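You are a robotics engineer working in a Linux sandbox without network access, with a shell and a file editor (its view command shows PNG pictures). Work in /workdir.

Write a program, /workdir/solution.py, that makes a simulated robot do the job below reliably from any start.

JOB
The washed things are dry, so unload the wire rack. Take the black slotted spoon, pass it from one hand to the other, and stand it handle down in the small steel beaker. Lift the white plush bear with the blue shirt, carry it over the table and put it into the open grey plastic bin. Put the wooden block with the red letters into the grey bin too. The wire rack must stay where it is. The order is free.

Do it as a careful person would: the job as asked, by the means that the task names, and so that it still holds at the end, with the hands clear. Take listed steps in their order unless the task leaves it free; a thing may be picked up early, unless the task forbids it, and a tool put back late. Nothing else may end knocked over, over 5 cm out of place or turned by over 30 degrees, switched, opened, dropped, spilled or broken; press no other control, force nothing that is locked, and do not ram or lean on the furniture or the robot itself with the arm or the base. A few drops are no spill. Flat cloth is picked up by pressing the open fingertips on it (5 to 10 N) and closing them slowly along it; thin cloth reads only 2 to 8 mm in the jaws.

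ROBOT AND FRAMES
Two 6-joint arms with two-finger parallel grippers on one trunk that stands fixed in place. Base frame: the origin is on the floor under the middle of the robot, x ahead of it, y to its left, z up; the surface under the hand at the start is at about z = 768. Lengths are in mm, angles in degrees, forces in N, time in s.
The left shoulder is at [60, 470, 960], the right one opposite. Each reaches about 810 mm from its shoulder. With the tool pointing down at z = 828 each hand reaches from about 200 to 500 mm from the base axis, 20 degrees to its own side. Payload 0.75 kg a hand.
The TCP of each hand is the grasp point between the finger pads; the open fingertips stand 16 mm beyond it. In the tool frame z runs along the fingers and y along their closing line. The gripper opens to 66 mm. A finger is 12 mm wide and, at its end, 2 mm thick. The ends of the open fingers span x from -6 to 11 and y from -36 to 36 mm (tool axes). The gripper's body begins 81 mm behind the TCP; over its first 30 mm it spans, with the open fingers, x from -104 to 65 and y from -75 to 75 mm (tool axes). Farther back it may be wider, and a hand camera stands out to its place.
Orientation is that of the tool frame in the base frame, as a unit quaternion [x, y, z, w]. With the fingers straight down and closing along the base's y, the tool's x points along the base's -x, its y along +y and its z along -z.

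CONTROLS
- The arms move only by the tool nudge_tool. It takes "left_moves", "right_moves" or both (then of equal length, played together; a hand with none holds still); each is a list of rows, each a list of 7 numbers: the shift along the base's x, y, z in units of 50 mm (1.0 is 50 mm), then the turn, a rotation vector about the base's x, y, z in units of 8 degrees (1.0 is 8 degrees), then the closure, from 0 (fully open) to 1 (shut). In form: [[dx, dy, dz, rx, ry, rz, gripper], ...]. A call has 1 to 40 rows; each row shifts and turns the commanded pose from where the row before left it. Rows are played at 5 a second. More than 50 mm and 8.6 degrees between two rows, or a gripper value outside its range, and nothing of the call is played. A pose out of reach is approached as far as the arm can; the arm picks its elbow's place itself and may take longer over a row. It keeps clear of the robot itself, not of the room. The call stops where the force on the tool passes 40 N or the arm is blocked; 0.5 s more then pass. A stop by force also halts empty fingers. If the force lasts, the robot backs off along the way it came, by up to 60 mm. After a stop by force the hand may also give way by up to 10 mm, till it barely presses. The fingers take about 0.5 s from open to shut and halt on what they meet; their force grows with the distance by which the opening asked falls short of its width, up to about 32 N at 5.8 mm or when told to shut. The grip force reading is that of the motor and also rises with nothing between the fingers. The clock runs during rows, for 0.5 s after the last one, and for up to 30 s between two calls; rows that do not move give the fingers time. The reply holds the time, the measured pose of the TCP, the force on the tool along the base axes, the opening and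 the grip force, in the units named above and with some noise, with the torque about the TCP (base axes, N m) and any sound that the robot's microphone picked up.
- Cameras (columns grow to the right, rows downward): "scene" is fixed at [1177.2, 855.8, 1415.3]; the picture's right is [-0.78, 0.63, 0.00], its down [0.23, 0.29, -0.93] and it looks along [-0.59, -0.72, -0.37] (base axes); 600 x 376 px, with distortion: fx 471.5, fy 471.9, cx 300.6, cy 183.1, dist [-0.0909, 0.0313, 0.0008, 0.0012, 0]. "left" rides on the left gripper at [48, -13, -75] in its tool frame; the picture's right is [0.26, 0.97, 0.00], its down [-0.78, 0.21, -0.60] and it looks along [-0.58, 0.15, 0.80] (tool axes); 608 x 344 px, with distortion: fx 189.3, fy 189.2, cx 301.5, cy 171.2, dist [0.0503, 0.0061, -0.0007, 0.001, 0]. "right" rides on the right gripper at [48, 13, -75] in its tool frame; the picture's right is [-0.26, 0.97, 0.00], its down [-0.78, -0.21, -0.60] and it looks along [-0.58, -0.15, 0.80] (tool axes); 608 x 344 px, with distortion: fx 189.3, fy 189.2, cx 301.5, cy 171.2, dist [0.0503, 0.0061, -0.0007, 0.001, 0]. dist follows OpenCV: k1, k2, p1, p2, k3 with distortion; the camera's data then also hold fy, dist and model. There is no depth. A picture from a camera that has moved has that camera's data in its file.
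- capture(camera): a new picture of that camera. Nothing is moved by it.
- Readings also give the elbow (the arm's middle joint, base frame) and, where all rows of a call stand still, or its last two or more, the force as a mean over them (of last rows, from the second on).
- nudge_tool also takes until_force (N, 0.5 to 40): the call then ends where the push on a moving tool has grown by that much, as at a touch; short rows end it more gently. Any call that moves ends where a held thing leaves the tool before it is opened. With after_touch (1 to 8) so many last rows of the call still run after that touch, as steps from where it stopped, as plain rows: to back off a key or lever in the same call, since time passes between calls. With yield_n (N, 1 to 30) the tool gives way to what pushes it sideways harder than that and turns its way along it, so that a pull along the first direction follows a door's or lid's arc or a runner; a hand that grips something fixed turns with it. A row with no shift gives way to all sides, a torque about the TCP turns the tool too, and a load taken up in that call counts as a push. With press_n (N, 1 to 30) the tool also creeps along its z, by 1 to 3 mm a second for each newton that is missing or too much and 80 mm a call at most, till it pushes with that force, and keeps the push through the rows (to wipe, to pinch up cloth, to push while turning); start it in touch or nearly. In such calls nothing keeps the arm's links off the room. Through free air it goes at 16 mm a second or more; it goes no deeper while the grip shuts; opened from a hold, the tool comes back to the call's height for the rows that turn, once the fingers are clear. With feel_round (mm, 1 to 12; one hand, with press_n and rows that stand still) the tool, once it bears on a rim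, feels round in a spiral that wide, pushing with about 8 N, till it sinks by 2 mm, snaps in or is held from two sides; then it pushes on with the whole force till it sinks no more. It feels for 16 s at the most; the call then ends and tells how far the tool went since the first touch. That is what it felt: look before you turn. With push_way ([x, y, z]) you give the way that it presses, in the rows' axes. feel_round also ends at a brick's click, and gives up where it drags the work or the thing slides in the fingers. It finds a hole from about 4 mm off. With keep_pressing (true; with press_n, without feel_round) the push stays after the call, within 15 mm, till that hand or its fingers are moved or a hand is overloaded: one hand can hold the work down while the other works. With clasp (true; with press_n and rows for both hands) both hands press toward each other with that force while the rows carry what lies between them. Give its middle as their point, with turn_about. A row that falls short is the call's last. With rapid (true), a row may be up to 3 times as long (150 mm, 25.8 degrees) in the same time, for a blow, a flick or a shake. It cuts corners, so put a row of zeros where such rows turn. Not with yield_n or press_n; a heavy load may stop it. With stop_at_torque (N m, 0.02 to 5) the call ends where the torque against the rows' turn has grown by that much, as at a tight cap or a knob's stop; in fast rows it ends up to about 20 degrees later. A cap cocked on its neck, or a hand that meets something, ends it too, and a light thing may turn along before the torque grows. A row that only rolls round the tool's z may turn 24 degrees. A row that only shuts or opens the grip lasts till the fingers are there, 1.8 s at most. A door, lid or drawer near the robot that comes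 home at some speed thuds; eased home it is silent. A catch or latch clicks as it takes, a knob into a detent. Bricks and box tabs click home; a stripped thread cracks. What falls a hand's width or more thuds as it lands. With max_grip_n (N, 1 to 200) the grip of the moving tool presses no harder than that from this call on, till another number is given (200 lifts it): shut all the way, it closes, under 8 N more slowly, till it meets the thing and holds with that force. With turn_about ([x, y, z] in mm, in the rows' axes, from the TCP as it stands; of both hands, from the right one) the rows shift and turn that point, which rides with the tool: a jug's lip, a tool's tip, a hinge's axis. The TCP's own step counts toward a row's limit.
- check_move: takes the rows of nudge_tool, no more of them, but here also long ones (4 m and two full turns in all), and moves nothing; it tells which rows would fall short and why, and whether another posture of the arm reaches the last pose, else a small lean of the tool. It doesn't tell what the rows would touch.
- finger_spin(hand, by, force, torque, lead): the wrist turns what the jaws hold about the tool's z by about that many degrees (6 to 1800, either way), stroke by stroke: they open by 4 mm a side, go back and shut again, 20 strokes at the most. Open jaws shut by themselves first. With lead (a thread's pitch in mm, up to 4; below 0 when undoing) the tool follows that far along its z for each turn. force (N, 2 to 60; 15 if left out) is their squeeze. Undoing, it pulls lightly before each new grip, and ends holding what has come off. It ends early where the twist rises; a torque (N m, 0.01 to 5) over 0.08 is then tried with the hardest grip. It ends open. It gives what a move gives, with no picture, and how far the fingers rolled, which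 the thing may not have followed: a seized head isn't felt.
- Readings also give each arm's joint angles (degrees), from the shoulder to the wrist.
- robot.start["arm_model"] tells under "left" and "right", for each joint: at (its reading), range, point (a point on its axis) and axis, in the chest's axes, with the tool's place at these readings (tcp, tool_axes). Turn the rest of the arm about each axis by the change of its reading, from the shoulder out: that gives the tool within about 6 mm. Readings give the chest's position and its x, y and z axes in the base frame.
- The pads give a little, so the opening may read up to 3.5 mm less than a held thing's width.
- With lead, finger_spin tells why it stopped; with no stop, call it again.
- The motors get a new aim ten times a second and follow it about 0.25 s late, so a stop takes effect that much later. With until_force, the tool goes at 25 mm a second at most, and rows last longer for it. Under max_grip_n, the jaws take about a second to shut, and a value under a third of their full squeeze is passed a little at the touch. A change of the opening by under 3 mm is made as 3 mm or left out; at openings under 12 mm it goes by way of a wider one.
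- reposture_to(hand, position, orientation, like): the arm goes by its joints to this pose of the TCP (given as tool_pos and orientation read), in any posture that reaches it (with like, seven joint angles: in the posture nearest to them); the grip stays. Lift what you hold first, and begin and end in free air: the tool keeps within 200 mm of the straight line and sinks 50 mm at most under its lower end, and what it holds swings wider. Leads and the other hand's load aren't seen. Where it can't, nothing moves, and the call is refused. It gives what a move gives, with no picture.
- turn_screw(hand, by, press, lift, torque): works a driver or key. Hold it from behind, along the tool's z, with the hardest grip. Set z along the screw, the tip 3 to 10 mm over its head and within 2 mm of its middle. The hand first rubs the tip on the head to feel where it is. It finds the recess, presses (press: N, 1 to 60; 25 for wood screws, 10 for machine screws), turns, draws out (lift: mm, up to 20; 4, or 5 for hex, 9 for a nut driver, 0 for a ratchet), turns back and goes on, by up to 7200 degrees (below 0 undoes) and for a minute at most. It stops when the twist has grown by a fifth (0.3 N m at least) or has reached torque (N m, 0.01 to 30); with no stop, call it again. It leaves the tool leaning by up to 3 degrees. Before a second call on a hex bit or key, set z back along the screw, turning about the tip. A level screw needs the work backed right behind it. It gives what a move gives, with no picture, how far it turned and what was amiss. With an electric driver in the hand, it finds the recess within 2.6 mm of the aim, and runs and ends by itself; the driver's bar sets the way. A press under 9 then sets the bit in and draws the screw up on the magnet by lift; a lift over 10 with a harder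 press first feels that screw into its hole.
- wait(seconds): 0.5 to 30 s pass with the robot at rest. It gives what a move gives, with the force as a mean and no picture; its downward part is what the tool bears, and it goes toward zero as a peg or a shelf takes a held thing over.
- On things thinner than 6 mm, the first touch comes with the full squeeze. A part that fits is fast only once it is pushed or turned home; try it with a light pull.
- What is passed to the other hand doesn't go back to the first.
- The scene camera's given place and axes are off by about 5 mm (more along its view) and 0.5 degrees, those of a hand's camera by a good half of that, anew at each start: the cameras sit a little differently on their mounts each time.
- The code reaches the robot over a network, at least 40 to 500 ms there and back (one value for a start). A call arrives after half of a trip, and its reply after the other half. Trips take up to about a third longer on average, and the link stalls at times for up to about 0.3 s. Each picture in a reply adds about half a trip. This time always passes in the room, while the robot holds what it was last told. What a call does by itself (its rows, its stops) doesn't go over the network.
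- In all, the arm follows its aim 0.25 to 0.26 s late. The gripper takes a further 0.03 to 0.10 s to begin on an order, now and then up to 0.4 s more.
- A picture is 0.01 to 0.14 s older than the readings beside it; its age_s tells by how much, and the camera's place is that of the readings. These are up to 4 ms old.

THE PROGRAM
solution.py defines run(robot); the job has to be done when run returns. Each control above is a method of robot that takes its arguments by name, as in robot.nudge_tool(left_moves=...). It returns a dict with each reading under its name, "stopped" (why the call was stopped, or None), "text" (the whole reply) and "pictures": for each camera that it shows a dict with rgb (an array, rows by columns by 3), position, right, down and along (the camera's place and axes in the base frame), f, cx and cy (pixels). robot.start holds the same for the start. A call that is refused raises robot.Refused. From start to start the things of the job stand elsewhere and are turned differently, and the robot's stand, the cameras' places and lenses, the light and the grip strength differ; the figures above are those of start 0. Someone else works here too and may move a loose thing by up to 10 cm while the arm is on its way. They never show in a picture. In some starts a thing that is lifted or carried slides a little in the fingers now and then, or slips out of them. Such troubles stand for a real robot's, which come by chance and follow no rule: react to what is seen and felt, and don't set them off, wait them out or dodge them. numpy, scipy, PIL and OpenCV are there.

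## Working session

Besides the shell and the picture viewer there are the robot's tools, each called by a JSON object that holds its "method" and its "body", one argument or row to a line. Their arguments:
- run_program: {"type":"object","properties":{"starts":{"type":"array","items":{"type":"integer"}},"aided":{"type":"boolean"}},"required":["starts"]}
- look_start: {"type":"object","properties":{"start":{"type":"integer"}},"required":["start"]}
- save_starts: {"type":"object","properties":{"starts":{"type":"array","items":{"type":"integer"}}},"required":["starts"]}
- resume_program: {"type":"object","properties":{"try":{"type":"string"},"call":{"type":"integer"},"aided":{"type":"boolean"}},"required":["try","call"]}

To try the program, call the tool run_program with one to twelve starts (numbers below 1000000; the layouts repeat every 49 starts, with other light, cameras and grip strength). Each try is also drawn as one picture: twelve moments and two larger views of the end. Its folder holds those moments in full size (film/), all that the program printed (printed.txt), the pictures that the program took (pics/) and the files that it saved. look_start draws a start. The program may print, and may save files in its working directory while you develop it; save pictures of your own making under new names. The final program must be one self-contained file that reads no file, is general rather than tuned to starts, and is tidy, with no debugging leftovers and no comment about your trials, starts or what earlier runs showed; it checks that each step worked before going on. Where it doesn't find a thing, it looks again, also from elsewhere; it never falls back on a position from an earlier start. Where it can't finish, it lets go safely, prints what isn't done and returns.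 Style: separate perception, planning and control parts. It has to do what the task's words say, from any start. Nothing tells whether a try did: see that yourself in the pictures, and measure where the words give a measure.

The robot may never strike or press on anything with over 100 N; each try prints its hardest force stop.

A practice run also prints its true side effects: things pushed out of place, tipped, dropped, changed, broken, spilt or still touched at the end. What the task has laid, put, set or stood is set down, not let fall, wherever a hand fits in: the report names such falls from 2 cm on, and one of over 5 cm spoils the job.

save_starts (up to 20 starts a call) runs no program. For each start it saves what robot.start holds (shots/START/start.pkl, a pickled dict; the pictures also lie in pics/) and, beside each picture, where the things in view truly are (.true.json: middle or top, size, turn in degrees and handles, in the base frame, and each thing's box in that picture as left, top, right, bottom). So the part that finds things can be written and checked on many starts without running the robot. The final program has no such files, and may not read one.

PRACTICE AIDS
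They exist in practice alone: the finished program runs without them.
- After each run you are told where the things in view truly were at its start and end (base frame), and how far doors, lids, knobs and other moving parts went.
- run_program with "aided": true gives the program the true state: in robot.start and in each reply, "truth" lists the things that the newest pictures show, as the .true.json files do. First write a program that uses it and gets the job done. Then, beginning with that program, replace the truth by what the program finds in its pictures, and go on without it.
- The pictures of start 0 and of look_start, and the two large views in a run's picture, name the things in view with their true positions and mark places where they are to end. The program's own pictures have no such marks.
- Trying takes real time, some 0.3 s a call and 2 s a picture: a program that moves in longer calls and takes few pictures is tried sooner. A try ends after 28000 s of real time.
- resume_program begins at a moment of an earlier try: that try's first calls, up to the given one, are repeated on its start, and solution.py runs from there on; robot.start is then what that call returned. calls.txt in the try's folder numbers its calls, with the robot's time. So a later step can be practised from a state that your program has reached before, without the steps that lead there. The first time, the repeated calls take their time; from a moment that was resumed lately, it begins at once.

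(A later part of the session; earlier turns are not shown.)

```bash
cd /workdir; ls; ls src dev; wc -l src/*; cat src/20_view.py
```

```text
dev
pics
runs
shots
solution.py
src
start0
view
dev:
__pycache__
ba.py
bear.npy
build.sh
carve.py
core.py
core_old.py
ds.py
ed.py
ex2.py
ex3.py
explore_head.py
fake.py
faults.py
fits.pkl
geo.py
kfit.py
kin.py
lag.py
lg.py
logwrap.py
mkset.py
mont.py
rackfit.py
set0.pkl
sheet.py
show.py
show2.py
spoon.npy
st.py
t_blk.py
t_far.py
t_find.py
t_held.py
t_held2.py
t_lean.py
t_lift.py
t_rack.py
t_sp.py
t_st.py
tab.py
tips.py
vote.npy
vote.py
zoom.py

src:
00_head.py
10_geometry.py
15_shapes.py
20_view.py
25_things.py
30_plan.py
40_control.py
50_job.py
   22 src/00_head.py
  114 src/10_geometry.py
   58 src/15_shapes.py
  354 src/20_view.py
  328 src/25_things.py
  225 src/30_plan.py
  211 src/40_control.py
  441 src/50_job.py
 1753 total


# ---------------------------------------------------------------- perception: pictures

def sample(image, uv):
    """Bilinear lookup at pixel places; zero outside the image."""
    uv = np.asarray(uv, np.float32)
    count = uv.size // 2
    padded = np.full((-(-count // 1024) * 1024 + 1024, 2), -9, np.float32)
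    padded[:count] = np.clip(uv.reshape(-1, 2), -9, 9999)
    values = cv2.remap(image, padded.reshape(-1, 1024, 2), None, cv2.INTER_LINEAR)
    return values.reshape(-1, *image.shape[2:])[:count].reshape(uv.shape[:-1] + image.shape[2:])


def blur(image, sigma):
    return cv2.GaussianBlur(np.asarray(image, np.float32), (0, 0), sigma)


def disc(size):
    return cv2.getStructuringElement(cv2.MORPH_ELLIPSE, (size, size))


def ramp(value, zero, one):
    return np.clip((value - zero) / (one - zero), 0, 1)


def ridges(image, sigma):
    """Scaled second derivatives, from which ridge_strength reads bright lines of any direction."""
    smooth = blur(image, sigma)
    parts = [cv2.Sobel(smooth, cv2.CV_32F, *order) for order in ((2, 0), (1, 1), (0, 2))]
    return np.stack(parts, -1) * np.float32(-sigma ** 2 / 4)


def ridge_strength(ridge, normal):
    nx, ny = normal[..., 0], normal[..., 1]
    return ridge[..., 0] * nx * nx + 2 * ridge[..., 1] * nx * ny + ridge[..., 2] * ny * ny


class View:
    """A picture with its camera's pose, and with the pixels marked that the hands hide."""

    def __init__(self, picture, pose=None):
        self.rgb = np.asarray(picture["rgb"], np.uint8)
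        self.focal = np.array([picture["f"], picture.get("fy", picture["f"])], float)
        self.centre = np.array([picture["cx"], picture["cy"]], float)
        self.dist = np.array(picture.get("dist", np.zeros(5)), float)
        axes = np.array([picture[key] for key in ("right", "down", "along")], float).T
        self.pose = pose or Pose(picture["position"], Rotation.from_matrix(axes).as_matrix())
        self.clear = np.ones(self.rgb.shape[:2], np.float32)

    def project(self, points, pose=None):
        """Pixel places of points; those beside or behind the camera land far outside the picture."""
        local = (pose or self.pose).local(points)
        depth = np.maximum(local[..., 2], np.hypot(local[..., 0], local[..., 1]) / 3 + 1e-6)
        x, y = local[..., 0] / depth, local[..., 1] / depth
        k1, k2, p1, p2, k3 = self.dist
        r2 = x * x + y * y
        radial = 1 + r2 * (k1 + r2 * (k2 + r2 * k3))
        bent = np.stack([x * radial + 2 * p1 * x * y + p2 * (r2 + 2 * x * x),
                         y * radial + p1 * (r2 + 2 * y * y) + 2 * p2 * x * y], -1)
        return bent * self.focal + self.centre

    def ray(self, uv):
        plain = (np.asarray(uv, float) - self.centre) / self.focal
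        plain = cv2.undistortPoints(plain.reshape(-1, 1, 2), np.eye(3), self.dist).reshape(-1, 2)
        return unit(np.c_[plain, np.ones(len(plain))] @ self.pose.R.T).reshape(np.shape(uv)[:-1] + (3,))

    def on_level(self, uv, z):
        """Where the pixels' rays reach the height z."""
        ray = self.ray(uv)
        return self.pose.p + ray * (z - self.pose.p[2]) / np.minimum(ray[..., 2:], -1e-3)

    def hide(self, corners, margin):
        """Mark a convex body as hiding what lies behind it."""
        share = np.linspace(0, 1, 9)[:, None, None, None]
        points = (corners[:, None] * share + corners[None] * (1 - share)).reshape(-1, 3)
        points = points[self.pose.local(points)[:, 2] > 5]
        if len(points) > 2:
            hull = cv2.convexHull(np.clip(self.project(points), -3000, 3000).astype(np.int32))
            cv2.fillConvexPoly(self.clear, hull, 0)
            cv2.polylines(self.clear, [hull], True, 0, 2 * margin + 1)

    def without(self, corners):
        """A copy in which a convex body counts as hidden."""
        view = copy(self)
        view.clear = self.clear.copy()
        view.hide(corners, 2)
        return view

    def sees(self, points):
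        return sample(self.clear, self.project(points)) > 0.99

    @cached_property
    def log_rgb(self):
        return np.log(blur(self.rgb, 0.7) + 12)

    @cached_property
    def looks(self):
        """For each pixel, from 0 to 1, how it differs from the wooden table."""
        red, green, blue = np.moveaxis(self.log_rgb, -1, 0)
        tint = blue - red
        wood = red[(tint < -0.65) & (self.clear > 0)]
        light = red - (np.median(wood) if len(wood) > 500 else np.log(180, dtype=np.float32))
        grey = ramp(tint, -0.7, -0.25) * ramp(tint, 0.6, 0.3)
        dark = np.maximum(grey * ramp(light, -0.2, -0.65), ramp(tint, 0.6, 0.3) * ramp(light, -0.65, -1.1))
        streak = np.maximum(dark, ramp(cv2.morphologyEx(red, cv2.MORPH_BLACKHAT, disc(21)), 0.2, 0.55))
        return {"grey": ramp(tint, -0.7, -0.2), "blue": ramp(tint, 0.2, 0.8), "red": ramp(red - green, 0.25, 0.8),
                "pink": ramp(red - green - 0.6 * np.maximum(green - blue, 0), 0.06, 0.3),
                "pale": ramp(green - blur(green, 6), -0.15, 0.2) * ramp(tint, -0.05, -0.15),
                "white": grey * ramp(light, -0.7, -0.25), "dark": dark, "dark streak": streak,
                "near dark": cv2.dilate(streak, disc(5))}

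    @cached_property
    def tabletop(self):
        """The pixels that have the table behind them: those within the hull of all the wood in view."""
        wood = cv2.erode(((self.looks["grey"] < 0.3) * self.clear).astype(np.uint8), disc(9))
        spots = self.on_level(np.r_[[[0, 0]], 2 * np.argwhere(wood[::2, ::2])[:, ::-1]], TABLE)[1:]
        spots = spots[(spots[:, 0] > TABLE_FRONT - 40) & (np.hypot(spots[:, 0], spots[:, 1]) < 1300)]
        mask = np.zeros_like(self.clear)
        if len(spots) > 2:
            hull = spots[cv2.convexHull(spots[:, :2].astype(np.float32), returnPoints=False).ravel()]
            outline = np.linspace(hull, np.roll(hull, -1, 0), 12, axis=1).reshape(-1, 3)
            cv2.fillPoly(mask, [self.project(outline).round().astype(np.int32)], 1)
        return cv2.dilate(mask, disc(9))

    @cached_property
    def wiry(self):
        """How much greyer than its surroundings a thin thing is."""
        grey = self.log_rgb[..., 2] - self.log_rgb[..., 0]
        return np.minimum(cv2.morphologyEx(grey, cv2.MORPH_TOPHAT, disc(13)), 0.5)


# ---------------------------------------------------------------- perception: the rack as a landmark

class RackFit:
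    """A camera's pose, found by laying the rack's wires over its picture.

    spread is how far the view's own pose may be off, as a twist about the pivot; search also tries larger turns.
    """

    def __init__(self, view, rack, pivot, spread, search):
        self.view, self.pivot, self.prior = view, pivot, np.diag(np.asarray(spread, float) ** -2)
        self.points, self.tangents = rack.apply(RACK_POINTS), RACK_TANGENTS @ rack.R.T
        self.ridges = {sigma: ridges(view.wiry, sigma) for sigma in (1.5, 2.5)}
        guesses = [np.zeros(6)] + (self.rough_turns() if search else [])
        self.score, self.seen, twist, information = max(map(self.refine, guesses), key=lambda fit: fit[0])
        self.pose = view.pose.twisted(twist, pivot)
        lever = np.eye(6)
        lever[3:, :3] = np.radians(np.cross(np.eye(3), self.pose.p - pivot)).T
        self.covariance = lever @ np.linalg.inv(information) @ lever.T
        self.good = self.score > max(75, (0.42 if search else 0.45) * self.seen)

    def place(self, twist, points):
        return self.view.project(points, self.view.pose.twisted(twist, self.pivot))

    def wires(self, twist):
        """Which points are in view, their pixels, and the normals of the wires there."""
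        uv = self.place(twist, self.points)
        along = unit(self.place(twist, self.points + self.tangents) - uv)
        seen = np.flatnonzero(sample(self.view.clear, uv) > 0.99)
        return seen, uv[seen], along[seen, ::-1] * [-1, 1]

    def rough_turns(self):
        """The few turns of the camera that bring the most wires onto bright lines."""
        seen, uv, normal = (part[::2] for part in self.wires(np.zeros(6)))
        slopes = np.stack([self.place(step, self.points[seen]) - uv for step in np.eye(6)[:3]])
        turns = grid(*[np.arange(-11, 11.1)] * 3)
        ridge = sample(ridges(self.view.wiry, 3.0) * self.view.clear[..., None], uv + np.tensordot(turns, slopes, 1))
        score = np.clip(ridge_strength(ridge, normal), 0, 0.05).sum(1)
        return [np.r_[best, 0, 0, 0] for best in peaks(turns, score, apart=2.5, count=4)]

    def refine(self, twist):
        """Pull the wires onto the nearest lines. Gives score, points in view, twist and its information matrix."""
        for span, sigma in ((8, 2.5), (6, 2.5), (5, 1.5), (4, 1.5), (3, 1.5), (2.5, 1.5), (2.5, 1.5)):
            seen, uv, normal = self.wires(twist)
            offsets = np.arange(-span, span + 0.01, 0.25)
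            strength = ridge_strength(sample(self.ridges[sigma], uv[:, None] + offsets[:, None] * normal[:, None]),
                                      normal[:, None])
            best = (strength * np.exp(-0.5 * (offsets / span) ** 2)).argmax(1)
            peak = strength[np.arange(len(seen)), best]
            weight = np.minimum(peak / 0.06, 1) * (peak > 0.015) * (abs(offsets[best]) < span)
            target, points = uv + offsets[best, None] * normal, self.points[seen]
            for _ in range(2):
                miss, *moved = (((self.place(twist + step, points) - target) * normal).sum(1)
                                for step in np.r_[np.zeros((1, 6)), 0.1 * np.eye(6)])
                slope = (np.array(moved) - miss) / 0.1
                trust = weight / (1 + (4 * miss / span) ** 2)
                information = (slope * trust) @ slope.T + self.prior
                twist = twist - np.linalg.solve(information, slope @ (trust * miss) + self.prior @ twist)
        return (weight * np.exp(-miss ** 2 / 2)).sum(), len(seen), twist, information


def peaks(places, scores, apart, count):
    """The best-scoring places that differ by more than apart in some coordinate."""
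    found = []
    for index in np.argsort(-scores)[:2000]:
        if all((abs(places[index] - other) > apart).any() for other in found):
            found.append(places[index])
            if len(found) == count:
                break
    return found


def rack_candidates(view):
    """Likely poses of the rack, from a search over the table in front of the robot."""
    cell, low, size, border = 3.0, np.array([-100.0, -750.0]), (370, 500), 75
    places = low + cell * np.moveaxis(np.indices(size), 0, -1)
    levels = {}
    for height in (5, 108):
        uv = view.project(np.dstack([places, np.full(size, TABLE + height)]))
        levels[height] = ridges(sample(view.wiry * view.clear, uv).T, 1.8).transpose(1, 0, 2)
    level = abs(RACK_TANGENTS[:, 2]) < 0.1
    poses, scores = [], []
    for yaw in np.arange(-90, 90, 3.0):
        R, total, strengths = turn(yaw * UP), 0, {}
        for point, tangent in zip(RACK_POINTS[level][::2], RACK_TANGENTS[level][::2]):
            kind = (5 if point[2] < 50 else 108, abs(tangent[0]) > 0.5)
            if kind not in strengths:
                strengths[kind] = np.clip(ridge_strength(levels[kind[0]], R[:, int(kind[1])]), 0, 0.05)
            i, j = border + np.round((R @ point)[:2] / cell).astype(int)
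            total = total + strengths[kind][i:i + size[0] - 2 * border, j:j + size[1] - 2 * border]
        i, j = np.unravel_index(total.argmax(), total.shape)
        poses.append([*places[i + border, j + border], yaw])
        scores.append(total.max())
    best = peaks(np.array(poses), np.array(scores), apart=np.array([15, 15, 8]), count=3)
    return [Pose([x, y, TABLE], turn(yaw * UP)) for x, y, yaw in best]


def find_rack(view, least):
    """The rack's pose and the pose that the view then has; None if less than this share of its wires show."""
    fits = [(RackFit(view, rack, view.pose.p, [0.4, 0.4, 3, 30, 30, 4], search=False), rack)
            for rack in rack_candidates(view)]
    fit, rack = max(fits, key=lambda pair: pair[0].score)
    if fit.score < max(60, least * fit.seen):
        return None
    # A camera's place and bearing are known better than where its rays meet the table.
    back = view.pose.minus(fit.pose) * [0, 0, 1, 1, 1, 0]
    return rack.twisted(back, fit.pose.p), fit.pose.twisted(back)


def fingertip_corners(view, outline):
    """The two corners of a dark fingertip that is expected near this outline, or None."""
    expected = view.project(outline)
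    inside, edges = expected.mean(0), []
    for a, b, count in zip(expected[:-1], expected[1:], (20, 6, 20)):
        normal = unit(b - a)[::-1] * [-1, 1]
        share = (np.arange(count)[:, None] + 1.5) / (count + 2)
        edges.append((a + share * (b - a), normal * np.sign(normal @ (a - inside))))
    red = blur(view.rgb[..., 0], 0.6)
    capped, shifts = np.minimum(red, 130), grid(*[np.arange(-16, 17)] * 2)[:, None]
    contrast = sum((sample(capped, uv + shifts + 2 * normal) - sample(capped, uv + shifts - 2 * normal)).sum(1)
                   for uv, normal in edges)
    lines = []
    for uv, normal in edges:
        across = uv[:, None] + shifts[contrast.argmax()] + np.arange(-4, 4.01, 0.1)[:, None] * normal
        rise = sample(red, across + 0.7 * normal) - sample(red, across - 0.7 * normal)
        sharp = rise.max(1) > 15
        if sharp.mean() < 0.7:
            return None
        found = across[np.arange(len(uv)), rise.argmax(1)][sharp].astype(np.float32)
        dx, dy, x, y = cv2.fitLine(found, cv2.DIST_HUBER, 0.3, 0.01, 0.01).ravel()
        lines.append(np.cross([x, y, 1], [dx, dy, 0]))
    corners = np.cross(lines[:2], lines[1:])
    corners = corners[:, :2] / (corners[:, 2:] + 1e-12)
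    return corners if norm(np.diff(corners - expected[1:3], axis=0)) < 3 else None


class Calibration:
    """A Kalman filter for how the hands and their cameras truly lie, given the readings."""

    # How far the parts of the state may be off at first: the rack's frame, then for each arm the other four.
    BASE = [0.3, 0.3, 1.5, 12, 12, 3]
    JOINTS, SAG, FOOT, MOUNT = [1.5, 1.5, 1.5, 3, 3, 3], [0.7], [0.4] * 3 + [2.5] * 3, [0.35] * 3 + [3] * 3
    PLAY = np.diag([0.25] * 3 + [1.0] * 3) ** 2
    DRIFT = np.diag([0, 0, 0.05, 0.4, 0.4, 0] + 2 * ([0.05] * 7 + [0] * 12)) ** 2

    def __init__(self, arms):
        self.arms = arms
        spread = np.array(self.BASE + 2 * (self.JOINTS + self.SAG + self.FOOT + self.MOUNT))
        self.covariance = np.diag(spread ** 2)
        self.adopt(np.zeros(len(spread)))

    def adopt(self, state):
        self.state, self.adopted = state, {side: self.parts(side, state) for side in SIDES}

    def parts(self, side, state=None):
        """The transform of the arm's foot, its joint offsets, its sag, and its camera's mount."""
        if state is None:
            return self.adopted[side]
        joints, sag, foot, mount = np.split(state[6:].reshape(2, -1)[SIDES.index(side)], [6, 7, 13])
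        foot = Pose().twisted(foot, self.arms[side].shoulder).twisted(state[:6], np.array([400, 0, TABLE]))
        return foot, joints, sag[0], camera_mount(side).twisted(mount)

    def offsets(self, side, pose, joints, sag):
        return joints + sag * (norm(flat(pose.p - self.arms[side].shoulder)) / 250 - 2) * np.eye(6)[1]

    def true(self, side, read, state=None):
        """The pose that a hand truly has where this one is read."""
        arm, (foot, joints, sag, _) = self.arms[side], self.parts(side, state)
        return foot @ arm.forward(arm.inverse(read) + self.offsets(side, read, joints, sag))

    def joints(self, side, true):
        """The joint angles that are read where the hand truly has this pose."""
        foot, joints, sag, _ = self.parts(side)
        pose = foot.inv() @ true
        return self.arms[side].inverse(pose) - self.offsets(side, pose, joints, sag)

    def reading(self, side, true):
        return self.arms[side].forward(self.joints(side, true))

    def mount(self, side, state=None):
        return self.parts(side, state)[3]

    def camera(self, side, read, state=None):
        return self.true(side, read, state) @ self.mount(side, state)

    @staticmethod
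    def slope(function, state):
        here = function(state)
        return here, np.array([function(state + 0.05 * step) - here for step in np.eye(len(state))]).T / 0.05

    def doubt(self, side, read):
        """How many degrees the camera's axes may still be off."""
        expected = self.camera(side, read)
        _, slope = self.slope(lambda state: self.camera(side, read, state).minus(expected)[:3], self.state)
        return float(np.sqrt(np.trace(slope @ self.covariance @ slope.T)))

    def update(self, miss, noise):
        """Take in a measurement, given as a function of the state that should be zero; False if it is absurd."""
        state = self.state
        for _ in range(2):
            here, slope = self.slope(miss, state)
            surprise, spread = slope @ (state - self.state) - here, slope @ self.covariance @ slope.T + noise
            gain = self.covariance @ slope.T @ np.linalg.inv(spread)
            state = self.state + gain @ surprise
        if surprise @ np.linalg.solve(spread, surprise) > 60:
            return False
        self.covariance = self.covariance - gain @ slope @ self.covariance
        self.adopt(state)
        return True

    def learn_mount(self, side, view, width):
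        """Learn the camera's mount from where the fingertips show."""
        for sign in (-1, 1):
            outline = fingertip_outline(sign, width)
            corners = fingertip_corners(view, view.pose.apply(self.mount(side).local(outline)))
            if corners is not None:
                self.update(lambda state: (view.project(outline[1:3], self.mount(side, state)) - corners).ravel(),
                            0.8 ** 2 * np.eye(4))

    def learn_pose(self, side, read, fit):
        """Learn from a camera's pose as it was fitted to the rack; False if the two don't agree."""
        self.covariance = self.covariance + self.DRIFT
        return self.update(lambda state: self.camera(side, read, state).minus(fit.pose), fit.covariance + self.PLAY)
```

```bash
cd /workdir; cat src/25_things.py
```

```text
# ---------------------------------------------------------------- perception: the things

def circle(count):
    return np.array([heading(yaw) for yaw in np.arange(count) * 360 / count])


def edge(look, points, outward, slack, depth=np.inf, weight=1.0):
    """Probes across an outline: just inside it the picture should have the look, just outside not."""
    return look, points - outward * np.minimum(slack, depth), points + outward * slack, weight


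def ball_edge(look, middle, radii, eye, slack, count):
    toward = unit((eye - middle) / radii)
    across = unit(np.cross(toward, [1.0, 0.01, 0.0]))
    ring = circle(count)
    outline = (ring[:, :1] * across + ring[:, 1:2] * np.cross(toward, across)) * radii
    return edge(look, middle + outline, unit(outline), slack, depth=20)


def ball_skin(middle, radii):
    directions = grid(*[np.linspace(-1, 1, 7)] * 3)
    return middle + unit(directions[abs(directions).max(1) == 1]) * radii


# A way to take a thing: the point between the pads, the yaw toward which the hand leans, its largest roll, its leans.
Grip = namedtuple("Grip", "cost point yaw roll leans", defaults=[range(-56, 57, 8)])


class Thing:
    """What is known of a thing beforehand, in its own frame.

    pieces: its convex parts, as points on them      rest: the height of its origin over the table
    period: the yaw after which it looks the same    wobble: the roll, pitch and rise that it may have
    stances: the rolls and pitches it can fall into  core: the share of its size that doesn't give
    look: how the picture looks at its origin        clearly: the contrast that its outline must have
    plain: whether it shows only against the wood    cell: the steps of a search, in mm and degrees
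    distance, leans: how it is best looked at        opening: how wide the fingers come to it
    sink: how far below a grip's point the pads go   leeway: how far short of that point they may stay
    widths: what the gripper may read holding it

    probes(eye, slack): pairs of places on both sides of its outline, as it is seen from the eye
    grips(): the ways to take it
    berths(): the spots and yaws at which it may lie in the bin
    """

    wobble, stances, core, plain = (0, 0, 0), [(0, 0)], 1.0, True
    leans, opening, sink, leeway = (-12, 0, 15, 30, 45, 60), OPENING, 0, 18

    def mask(self, view):
        """The pixels that tell something about it."""
        return view.clear * view.tabletop if self.plain else view.clear

    @cached_property
    def skin(self):
        return np.concatenate(self.pieces)

    def apart(self, pose, other):
        """How far it lies apart in two poses."""
        return norm(pose.p - other.p)

    def seated(self, pose, width):
        """Its pose in the tool frame after the fingers have closed on it to this width."""
        return pose


class Beaker(Thing):
    """The origin is the middle of its mouth."""
    name, look, rest, period, cell, clearly, distance = "beaker", "dark", 100.0, 0, (7, 0), 0.6, 250
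    floor, leans = 3.0, (15, 30, 45, 60)
    pieces = [np.concatenate([26 * circle(18) - UP * depth for depth in range(0, 101, 10)])]

    def probes(self, eye, slack):
        ring = circle(20)
        return [edge("dark", 24 * ring, ring, slack + 1), ("dark", 8 * ring[::2], (27 + slack) * ring[::2], 1.0)]


class Bin(Thing):
    """The origin is the middle of its rim; x runs along it."""
    name, look, rest, period, cell, clearly, distance = "bin", "grey", 75.0, 180, (16, 9), 0.42, 370
    floor, half = 4.0, np.array([130, 95, 0])
    rim, along = map(np.array, zip(*bent_wire(half * [(1, 1, 0), (-1, 1, 0), (-1, -1, 0), (1, -1, 0)], [16] * 4, 9)))
    outward = np.cross(along, UP)
    wall = -12 * outward - rest * UP
    pieces = [(rim - 3 * outward + np.linspace(0, 1, 8)[:, None, None] * wall).reshape(-1, 3)]

    def probes(self, eye, slack):
        rim, outward, wall = self.rim[::2], self.outward[::2], self.wall[::2]
        faces_eye = ((eye - rim) * np.cross(wall, self.along[::2])).sum(-1, keepdims=True) > 0
        sight = unit(eye - rim)
        outward = unit(outward - (outward * sight).sum(-1, keepdims=True) * sight)
        return [edge("grey", rim + wall * faces_eye, outward, slack)]

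    def holds(self, pose, point):
        return (abs(pose.local(point)) < self.half - 10)[:2].all()

    def apart(self, pose, other):
        return min(np.linalg.norm(pose.apply(self.rim) - other.apply(way * self.rim), axis=1).max() for way in (1, -1))


class Block(Thing):
    """A cube; each face has a red frame, a pale band and a red sign."""
    name, look, rest, period, cell, clearly, distance = "block", "pink", 17.0, 90, (2, 15), 0.42, 220
    wobble, widths, plain, opening, sink = (5, 5, 3), (28, 39), False, 55, -2
    pieces = [17 * grid(*[np.linspace(-1, 1, 4)] * 3)]
    faces = [turn(rotvec) for rotvec in ([0, 0, 0], [90, 0, 0], [-90, 0, 0], [0, 90, 0], [0, -90, 0])]
    square = np.array([turn(yaw * UP) @ [1, share, 0] for yaw in range(0, 360, 90) for share in (-0.75, 0, 0.75)])

    def probes(self, eye, slack):
        probes = []
        for R in self.faces:
            frame, band = ((half * self.square + 17 * UP) @ R.T for half in (14.5, 10.8))
            weight = 5.5 * np.maximum(unit(eye - 17 * R[:, 2]) @ R[:, 2] - 0.2, 0)
            probes += [("red", frame, band, weight), ("pale", band, frame, weight)]
        return probes

    def grips(self):
        return [Grip(abs(skew) / 15, (0, 0, 0), yaw + skew, 18) for yaw in range(0, 360, 90) for skew in (-7, 0, 7)]

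    def berths(self):
        return list(product(grid([-85, 85], [-36, -18, 0, 18, 36], [0]), range(0, 360, 90)))

    def seated(self, pose, width):
        return centred(pose, np.eye(3)[abs(pose.R[1]).argmax()], np.zeros(3))


class Bear(Thing):
    """The origin is in its neck; x runs from the head to the feet."""
    name, look, rest, period, cell, clearly, distance = "bear", "grey", 34.0, 360, (9, 18), 0.55, 260
    wobble, widths, core, plain, sink = (0, 6, 5), (2, 55), 0.88, False, 3
    head, head_size = np.array([-33.0, 0, 2]), np.array([35.0, 38, 34])
    shirt, shirt_size = np.array([26.0, 0, 0]), np.array([28.0, 37, 26])
    ears = [ball_skin([-60, y, 0], [14] * 3)[::4] for y in (-34, 34)]
    pieces = [np.concatenate([ball_skin(head, head_size + 2)] + ears), ball_skin([30, 0, 0], [30, 54, 30]),
              ball_skin([68, 0, 2], [24, 32, 22])]

    def probes(self, eye, slack):
        return [ball_edge("white", self.head, self.head_size, eye, slack + 2, 20),
                ball_edge("blue", self.shirt, self.shirt_size, eye, slack + 7, 20)]

    def grips(self):
        return [Grip(abs(skew) / 20, (2, 0, 0), yaw + skew, 12) for yaw in (0, 180) for skew in (-15, 0, 15)]

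    def berths(self):
        return [(turn(yaw * UP) @ [x, y, 0], yaw) for yaw in (0, 180) for x in (-28, 8) for y in (-10, 10)]


class Spoon(Thing):
    """The origin is on the handle, near the head; x runs toward the head, z stands on its face."""
    name, look, rest, period, cell, clearly, distance = "spoon", "dark", 11.0, 360, (4, 4), 0.6, 270
    wobble, widths, opening, sink, leeway = (12, 12, 7), (0.3, 36), 42, 6, 7
    stances = [(roll, 0) for roll in (0, 90, 180, 270)] + [(0, pitch) for pitch in (-60, -40, -20, 20, 40, 60)]
    end = np.array([-100.0, 0, 0])
    handle, section = grid(np.arange(-92, 20, 10), [0], [0]), np.array([1, 1, 0.58])
    girth = np.interp(handle[:, :1], [-92, -75, 18], [4.6, 5.3, 3.6])
    dome, dome_size = Pose([66, 0, -5], turn([0, 4.3, 0])), np.array([41, 20.5, 9.5])  # the head: half an ellipsoid
    pieces = [grid(np.arange(-100, 25, 8), [-5, 5], [-4, 4]),
              dome.apply(np.r_[circle(18), unit(circle(12) + 1.5 * UP)] * dome_size)]
    bowl = Pose([77, 0, 4], turn([0, 9, 0]))  # where the head is taken, flat between the pads

    def probes(self, eye, slack):
        across = unit(np.cross(eye - self.handle, [1.0, 0, 0]))
        girth = self.girth * np.linalg.norm(across * self.section, axis=-1, keepdims=True)
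        sides = [edge("dark streak", self.handle + way * girth, way, slack, girth) for way in (across, -across)]
        onward = unit(np.cross(eye - self.end, across[:, :1]))
        middle = self.end + [4, 0, 0]
        reach = 4 * np.linalg.norm(onward * self.section, axis=-1, keepdims=True)
        tip = middle + onward * reach + across[:, :1] * [[-1], [0], [1]]
        return sides + [edge("dark streak", tip, onward, 1.5 * slack, weight=2.0), self.head_edge(eye, slack)]

    def head_edge(self, eye, slack):
        """Probes across the head's outline, which follows its dome on one side and its rim on the other."""
        sight, (cos, sin, _) = self.dome.local(eye), circle(18).T[..., None]
        toward = unit(sight / self.dome_size)
        across = unit(np.cross(UP + [1e-3, 0, 0], toward))
        upward = np.cross(toward, across)
        upward = np.where(sin > 0, upward, unit(upward * [1, 1, 0]))
        outline, along = (cos * across + sin * upward) * self.dome_size, (cos * upward - sin * across) * self.dome_size
        outward = unit(np.cross(along, sight)) @ self.dome.R.T
        return edge("dark", self.dome.apply(outline), outward, slack, depth=4, weight=outline[..., 0] > -39)

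    def grips(self):
        return [Grip(abs(x + 58) / 30, (x, 0, 0), yaw, 9) for yaw in (0, 180) for x in range(-88, -27, 15)]

    def neck_grips(self):
        """Grips from the head's side, which leave the handle free for the beaker."""
        return [Grip(-1.5, (16, 0, 0), 180, 9, range(32, 57, 8)), Grip(-1.5, (16, 0, 0), 0, 9, range(-56, -31, 8))]

    def by_head(self, held):
        return held.local(PAD)[0] > 45

    def by_handle(self, held):
        return held.local(PAD)[0] < 0

    def seated(self, pose, width):
        if self.by_head(pose):
            return centred(pose, self.bowl.R[:, 2], self.bowl.p)
        # The handle is oval and may roll between the pads; the width tells which way it lies.
        axis = 2 if width < 1.2 * np.interp(pose.local(PAD)[0], self.handle[:, 0], self.girth[:, 0]) else 1
        if abs(pose.R[1, axis]) < abs(pose.R[1, 3 - axis]):
            pose = pose @ Pose(R=turn([90, 0, 0]))
        return centred(pose, np.eye(3)[axis], np.zeros(3))


class StandingSpoon(Spoon):
    """Only its head shows over the beaker, turned any way."""
    spine = grid(np.arange(25, 100, 6), [0], [0])

    def probes(self, eye, slack):
        across = unit(np.cross(eye - self.spine, [1.0, 0, 0]))
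        return [("near dark", self.spine + way, self.spine + 34 * way, 1.0) for way in (across, -across)]


BEAKER, BIN, BLOCK, BEAR, SPOON = Beaker(), Bin(), Block(), Bear(), Spoon()


def centred(pose, axis, point):
    """A pose in the tool frame, moved so that an axis of it is the closing line and a point is between the pads."""
    axis = pose.R @ axis
    pose = pose.twisted(np.r_[np.degrees(np.cross(axis * np.sign(axis[1]), [0, 1, 0])), 0, 0, 0], PAD)
    return pose.shifted([0, -pose.apply(point)[1], 0])


class Search:
    """Lays a thing's outline over pictures.

    Each sight is a view and a base pose. A guess is a roll, pitch, yaw and shift; with it, the thing's pose is
    base @ guess @ offset.
    """

    def __init__(self, thing, sights, offset=Pose()):
        self.thing, self.sights, self.offset = thing, sights, offset

    def frames(self, guesses):
        R = Rotation.from_euler("xyz", guesses[:, :3], degrees=True).as_matrix()
        return guesses[:, None, 3:] + (R @ self.offset.p)[:, None], R @ self.offset.R

    def contrast(self, guesses, slack):
        """For each view and guess, the contrast along the outline and the share of the outline that shows."""
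        p, R = self.frames(guesses)
        results = []
        for view, base in self.sights:
            camera, mask = base.inv() @ view.pose, self.thing.mask(view)
            eye = (camera.p - p) @ R
            reach = np.maximum(slack, 1.2 * np.linalg.norm(eye, axis=-1, keepdims=True) / view.focal[0])
            sums = count = 0
            for look, *pair, weight in self.thing.probes(eye, reach):
                inside, outside = (view.project(points @ R.transpose(0, 2, 1) + p, camera) for points in pair)
                seen = sample(mask, inside) * sample(mask, outside)
                step = sample(view.looks[look], inside) - sample(view.looks[look], outside)
                sums, count = sums + (weight * np.array([seen * step, seen])).sum(-1), count + seen.shape[-1]
            results.append(sums / count)
        return np.stack(results, 1)

    def best(self, seeds, steps, spread):
        """Climb from the best seeds; spread tells how far each part of a guess is likely to lie from zero."""
        def score(guesses, slack):
            chunks = np.array_split(guesses, len(guesses) // 4000 + 1)
            return np.concatenate([self.contrast(chunk, slack)[0].sum(0) for chunk in chunks]) - 0.01 * (
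                (guesses / np.maximum(spread, 1e-6)) ** 2).sum(1)

        rng, coarse = np.random.default_rng(0), 0.8 * max(steps[3:])
        guesses = np.array(peaks(seeds, score(seeds, coarse), apart=2.5 * np.maximum(steps, 1), count=10))
        for scale in np.repeat(0.75 ** np.arange(8), 2):
            noise = rng.normal(size=(len(guesses), 20, 6)) * steps * scale
            trials = guesses[:, None] + np.concatenate([noise, -noise], 1)
            scores = score(trials.reshape(-1, 6), coarse * scale).reshape(len(guesses), -1)
            guesses = np.take_along_axis(trials, np.argsort(-scores)[:, :5, None], 1).mean(1)
        best = guesses[[score(guesses, 1.5).argmax()]]
        ((p,),), (R,) = self.frames(best)
        totals, shares = self.contrast(best, 1.5)[..., 0]
        view, base = self.sights[totals.argmax()]
        in_view = view.sees((base @ Pose(p, R)).apply(self.thing.skin)).mean()
        return Sighting(self.thing, Pose(p, R), totals, shares, in_view)


class Sighting:
    """A thing's likeliest pose, judged in the view that shows it best; second is the next view's contrast."""

    def __init__(self, thing, pose, totals, shares, in_view):
        self.pose, self.total = pose, totals.sum()
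        DEBUG("note", self, shares[totals.argmax()], in_view)
        self.contrast = totals.max() / max(shares[totals.argmax()], 0.6)
        self.second = np.sort(np.r_[0, totals / np.maximum(shares, 0.5)])[-2]
        self.fits = self.contrast > 0.72 * thing.clearly
        self.sure = self.contrast > thing.clearly and in_view > 0.8


def find(thing, views, near, radius, stance=(0, 0)):
    """The best match for a thing that rests on the table near a place, at about this roll and pitch."""
    stance, (step, yaw_step) = Pose(R=turn([0, stance[1], 0]) @ turn([stance[0], 0, 0])), thing.cell
    raised = thing.skin[:, 2].min() - stance.apply(thing.skin)[:, 2].min()
    base = Pose(at_height(near, TABLE + thing.rest + raised))
    places = grid(*[np.arange(-radius, radius + 1, step)] * 2, [0])
    places = places[(np.linalg.norm(places, axis=1) <= radius) & (base.apply(places)[:, 0] > TABLE_FRONT)]
    likely, yaws = 0, np.arange(0, thing.period, yaw_step) if thing.period else [0]
    for view in views:
        look = view.looks[thing.look] * thing.mask(view)
        likely = likely + sample(cv2.dilate(look, disc(3)) + blur(look, 7), view.project(base.apply(places)))
    places = places[np.argsort(-likely)[:min(max((likely > 0.6).sum(), 6000 // len(yaws)), 1000)]]
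    seeds = np.concatenate([np.c_[np.tile([0, 0, yaw], (len(places), 1)), places] for yaw in yaws])
    roll, nod, height = thing.wobble
    found = Search(thing, [(view, base) for view in views], stance).best(
        seeds, np.array([roll / 2, nod / 2, yaw_step / 1.5, step / 1.2, step / 1.2, height / 2]),
        np.array([roll, nod, np.inf, np.inf, np.inf, height]))
    found.pose = base @ found.pose
    return found


def follow(thing, sights, pose, spread, pivot=(0, 0, 0)):
    """The best match near a pose, which is in the frame that comes with each view. Spread and pivot are in its axes."""
    centre, spread = pose @ Pose(pivot), np.array(spread, float)
    seeds = np.r_[np.zeros((1, 6)), np.random.default_rng(0).normal(size=(4000, 6)) * spread]
    found = Search(thing, [(view, base @ centre) for view, base in sights], Pose(pivot).inv()).best(
        seeds, np.minimum(spread / 2, [8, 3, 3, 4, 4, 4]), spread)
    found.pose = centre @ found.pose
    return found


def find_standing(views, beaker):
    """The best match for the spoon as it leans in the beaker, handle down."""
    views, base = [view.without(beaker.apply(BEAKER.skin[::5])) for view in views], Pose(beaker.p - 50 * UP)
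    seeds = grid([0], np.arange(-84, -58, 2), np.arange(0, 360, 4), [0], [0], [0])
    found = Search(StandingSpoon(), [(view, base) for view in views], Pose([53, 0, 0])).best(
        seeds, np.array([0, 2, 4, 3, 3, 2]), np.array([0, np.inf, np.inf, 5, 5, 3]))
    found.pose = base @ found.pose
    return found
```

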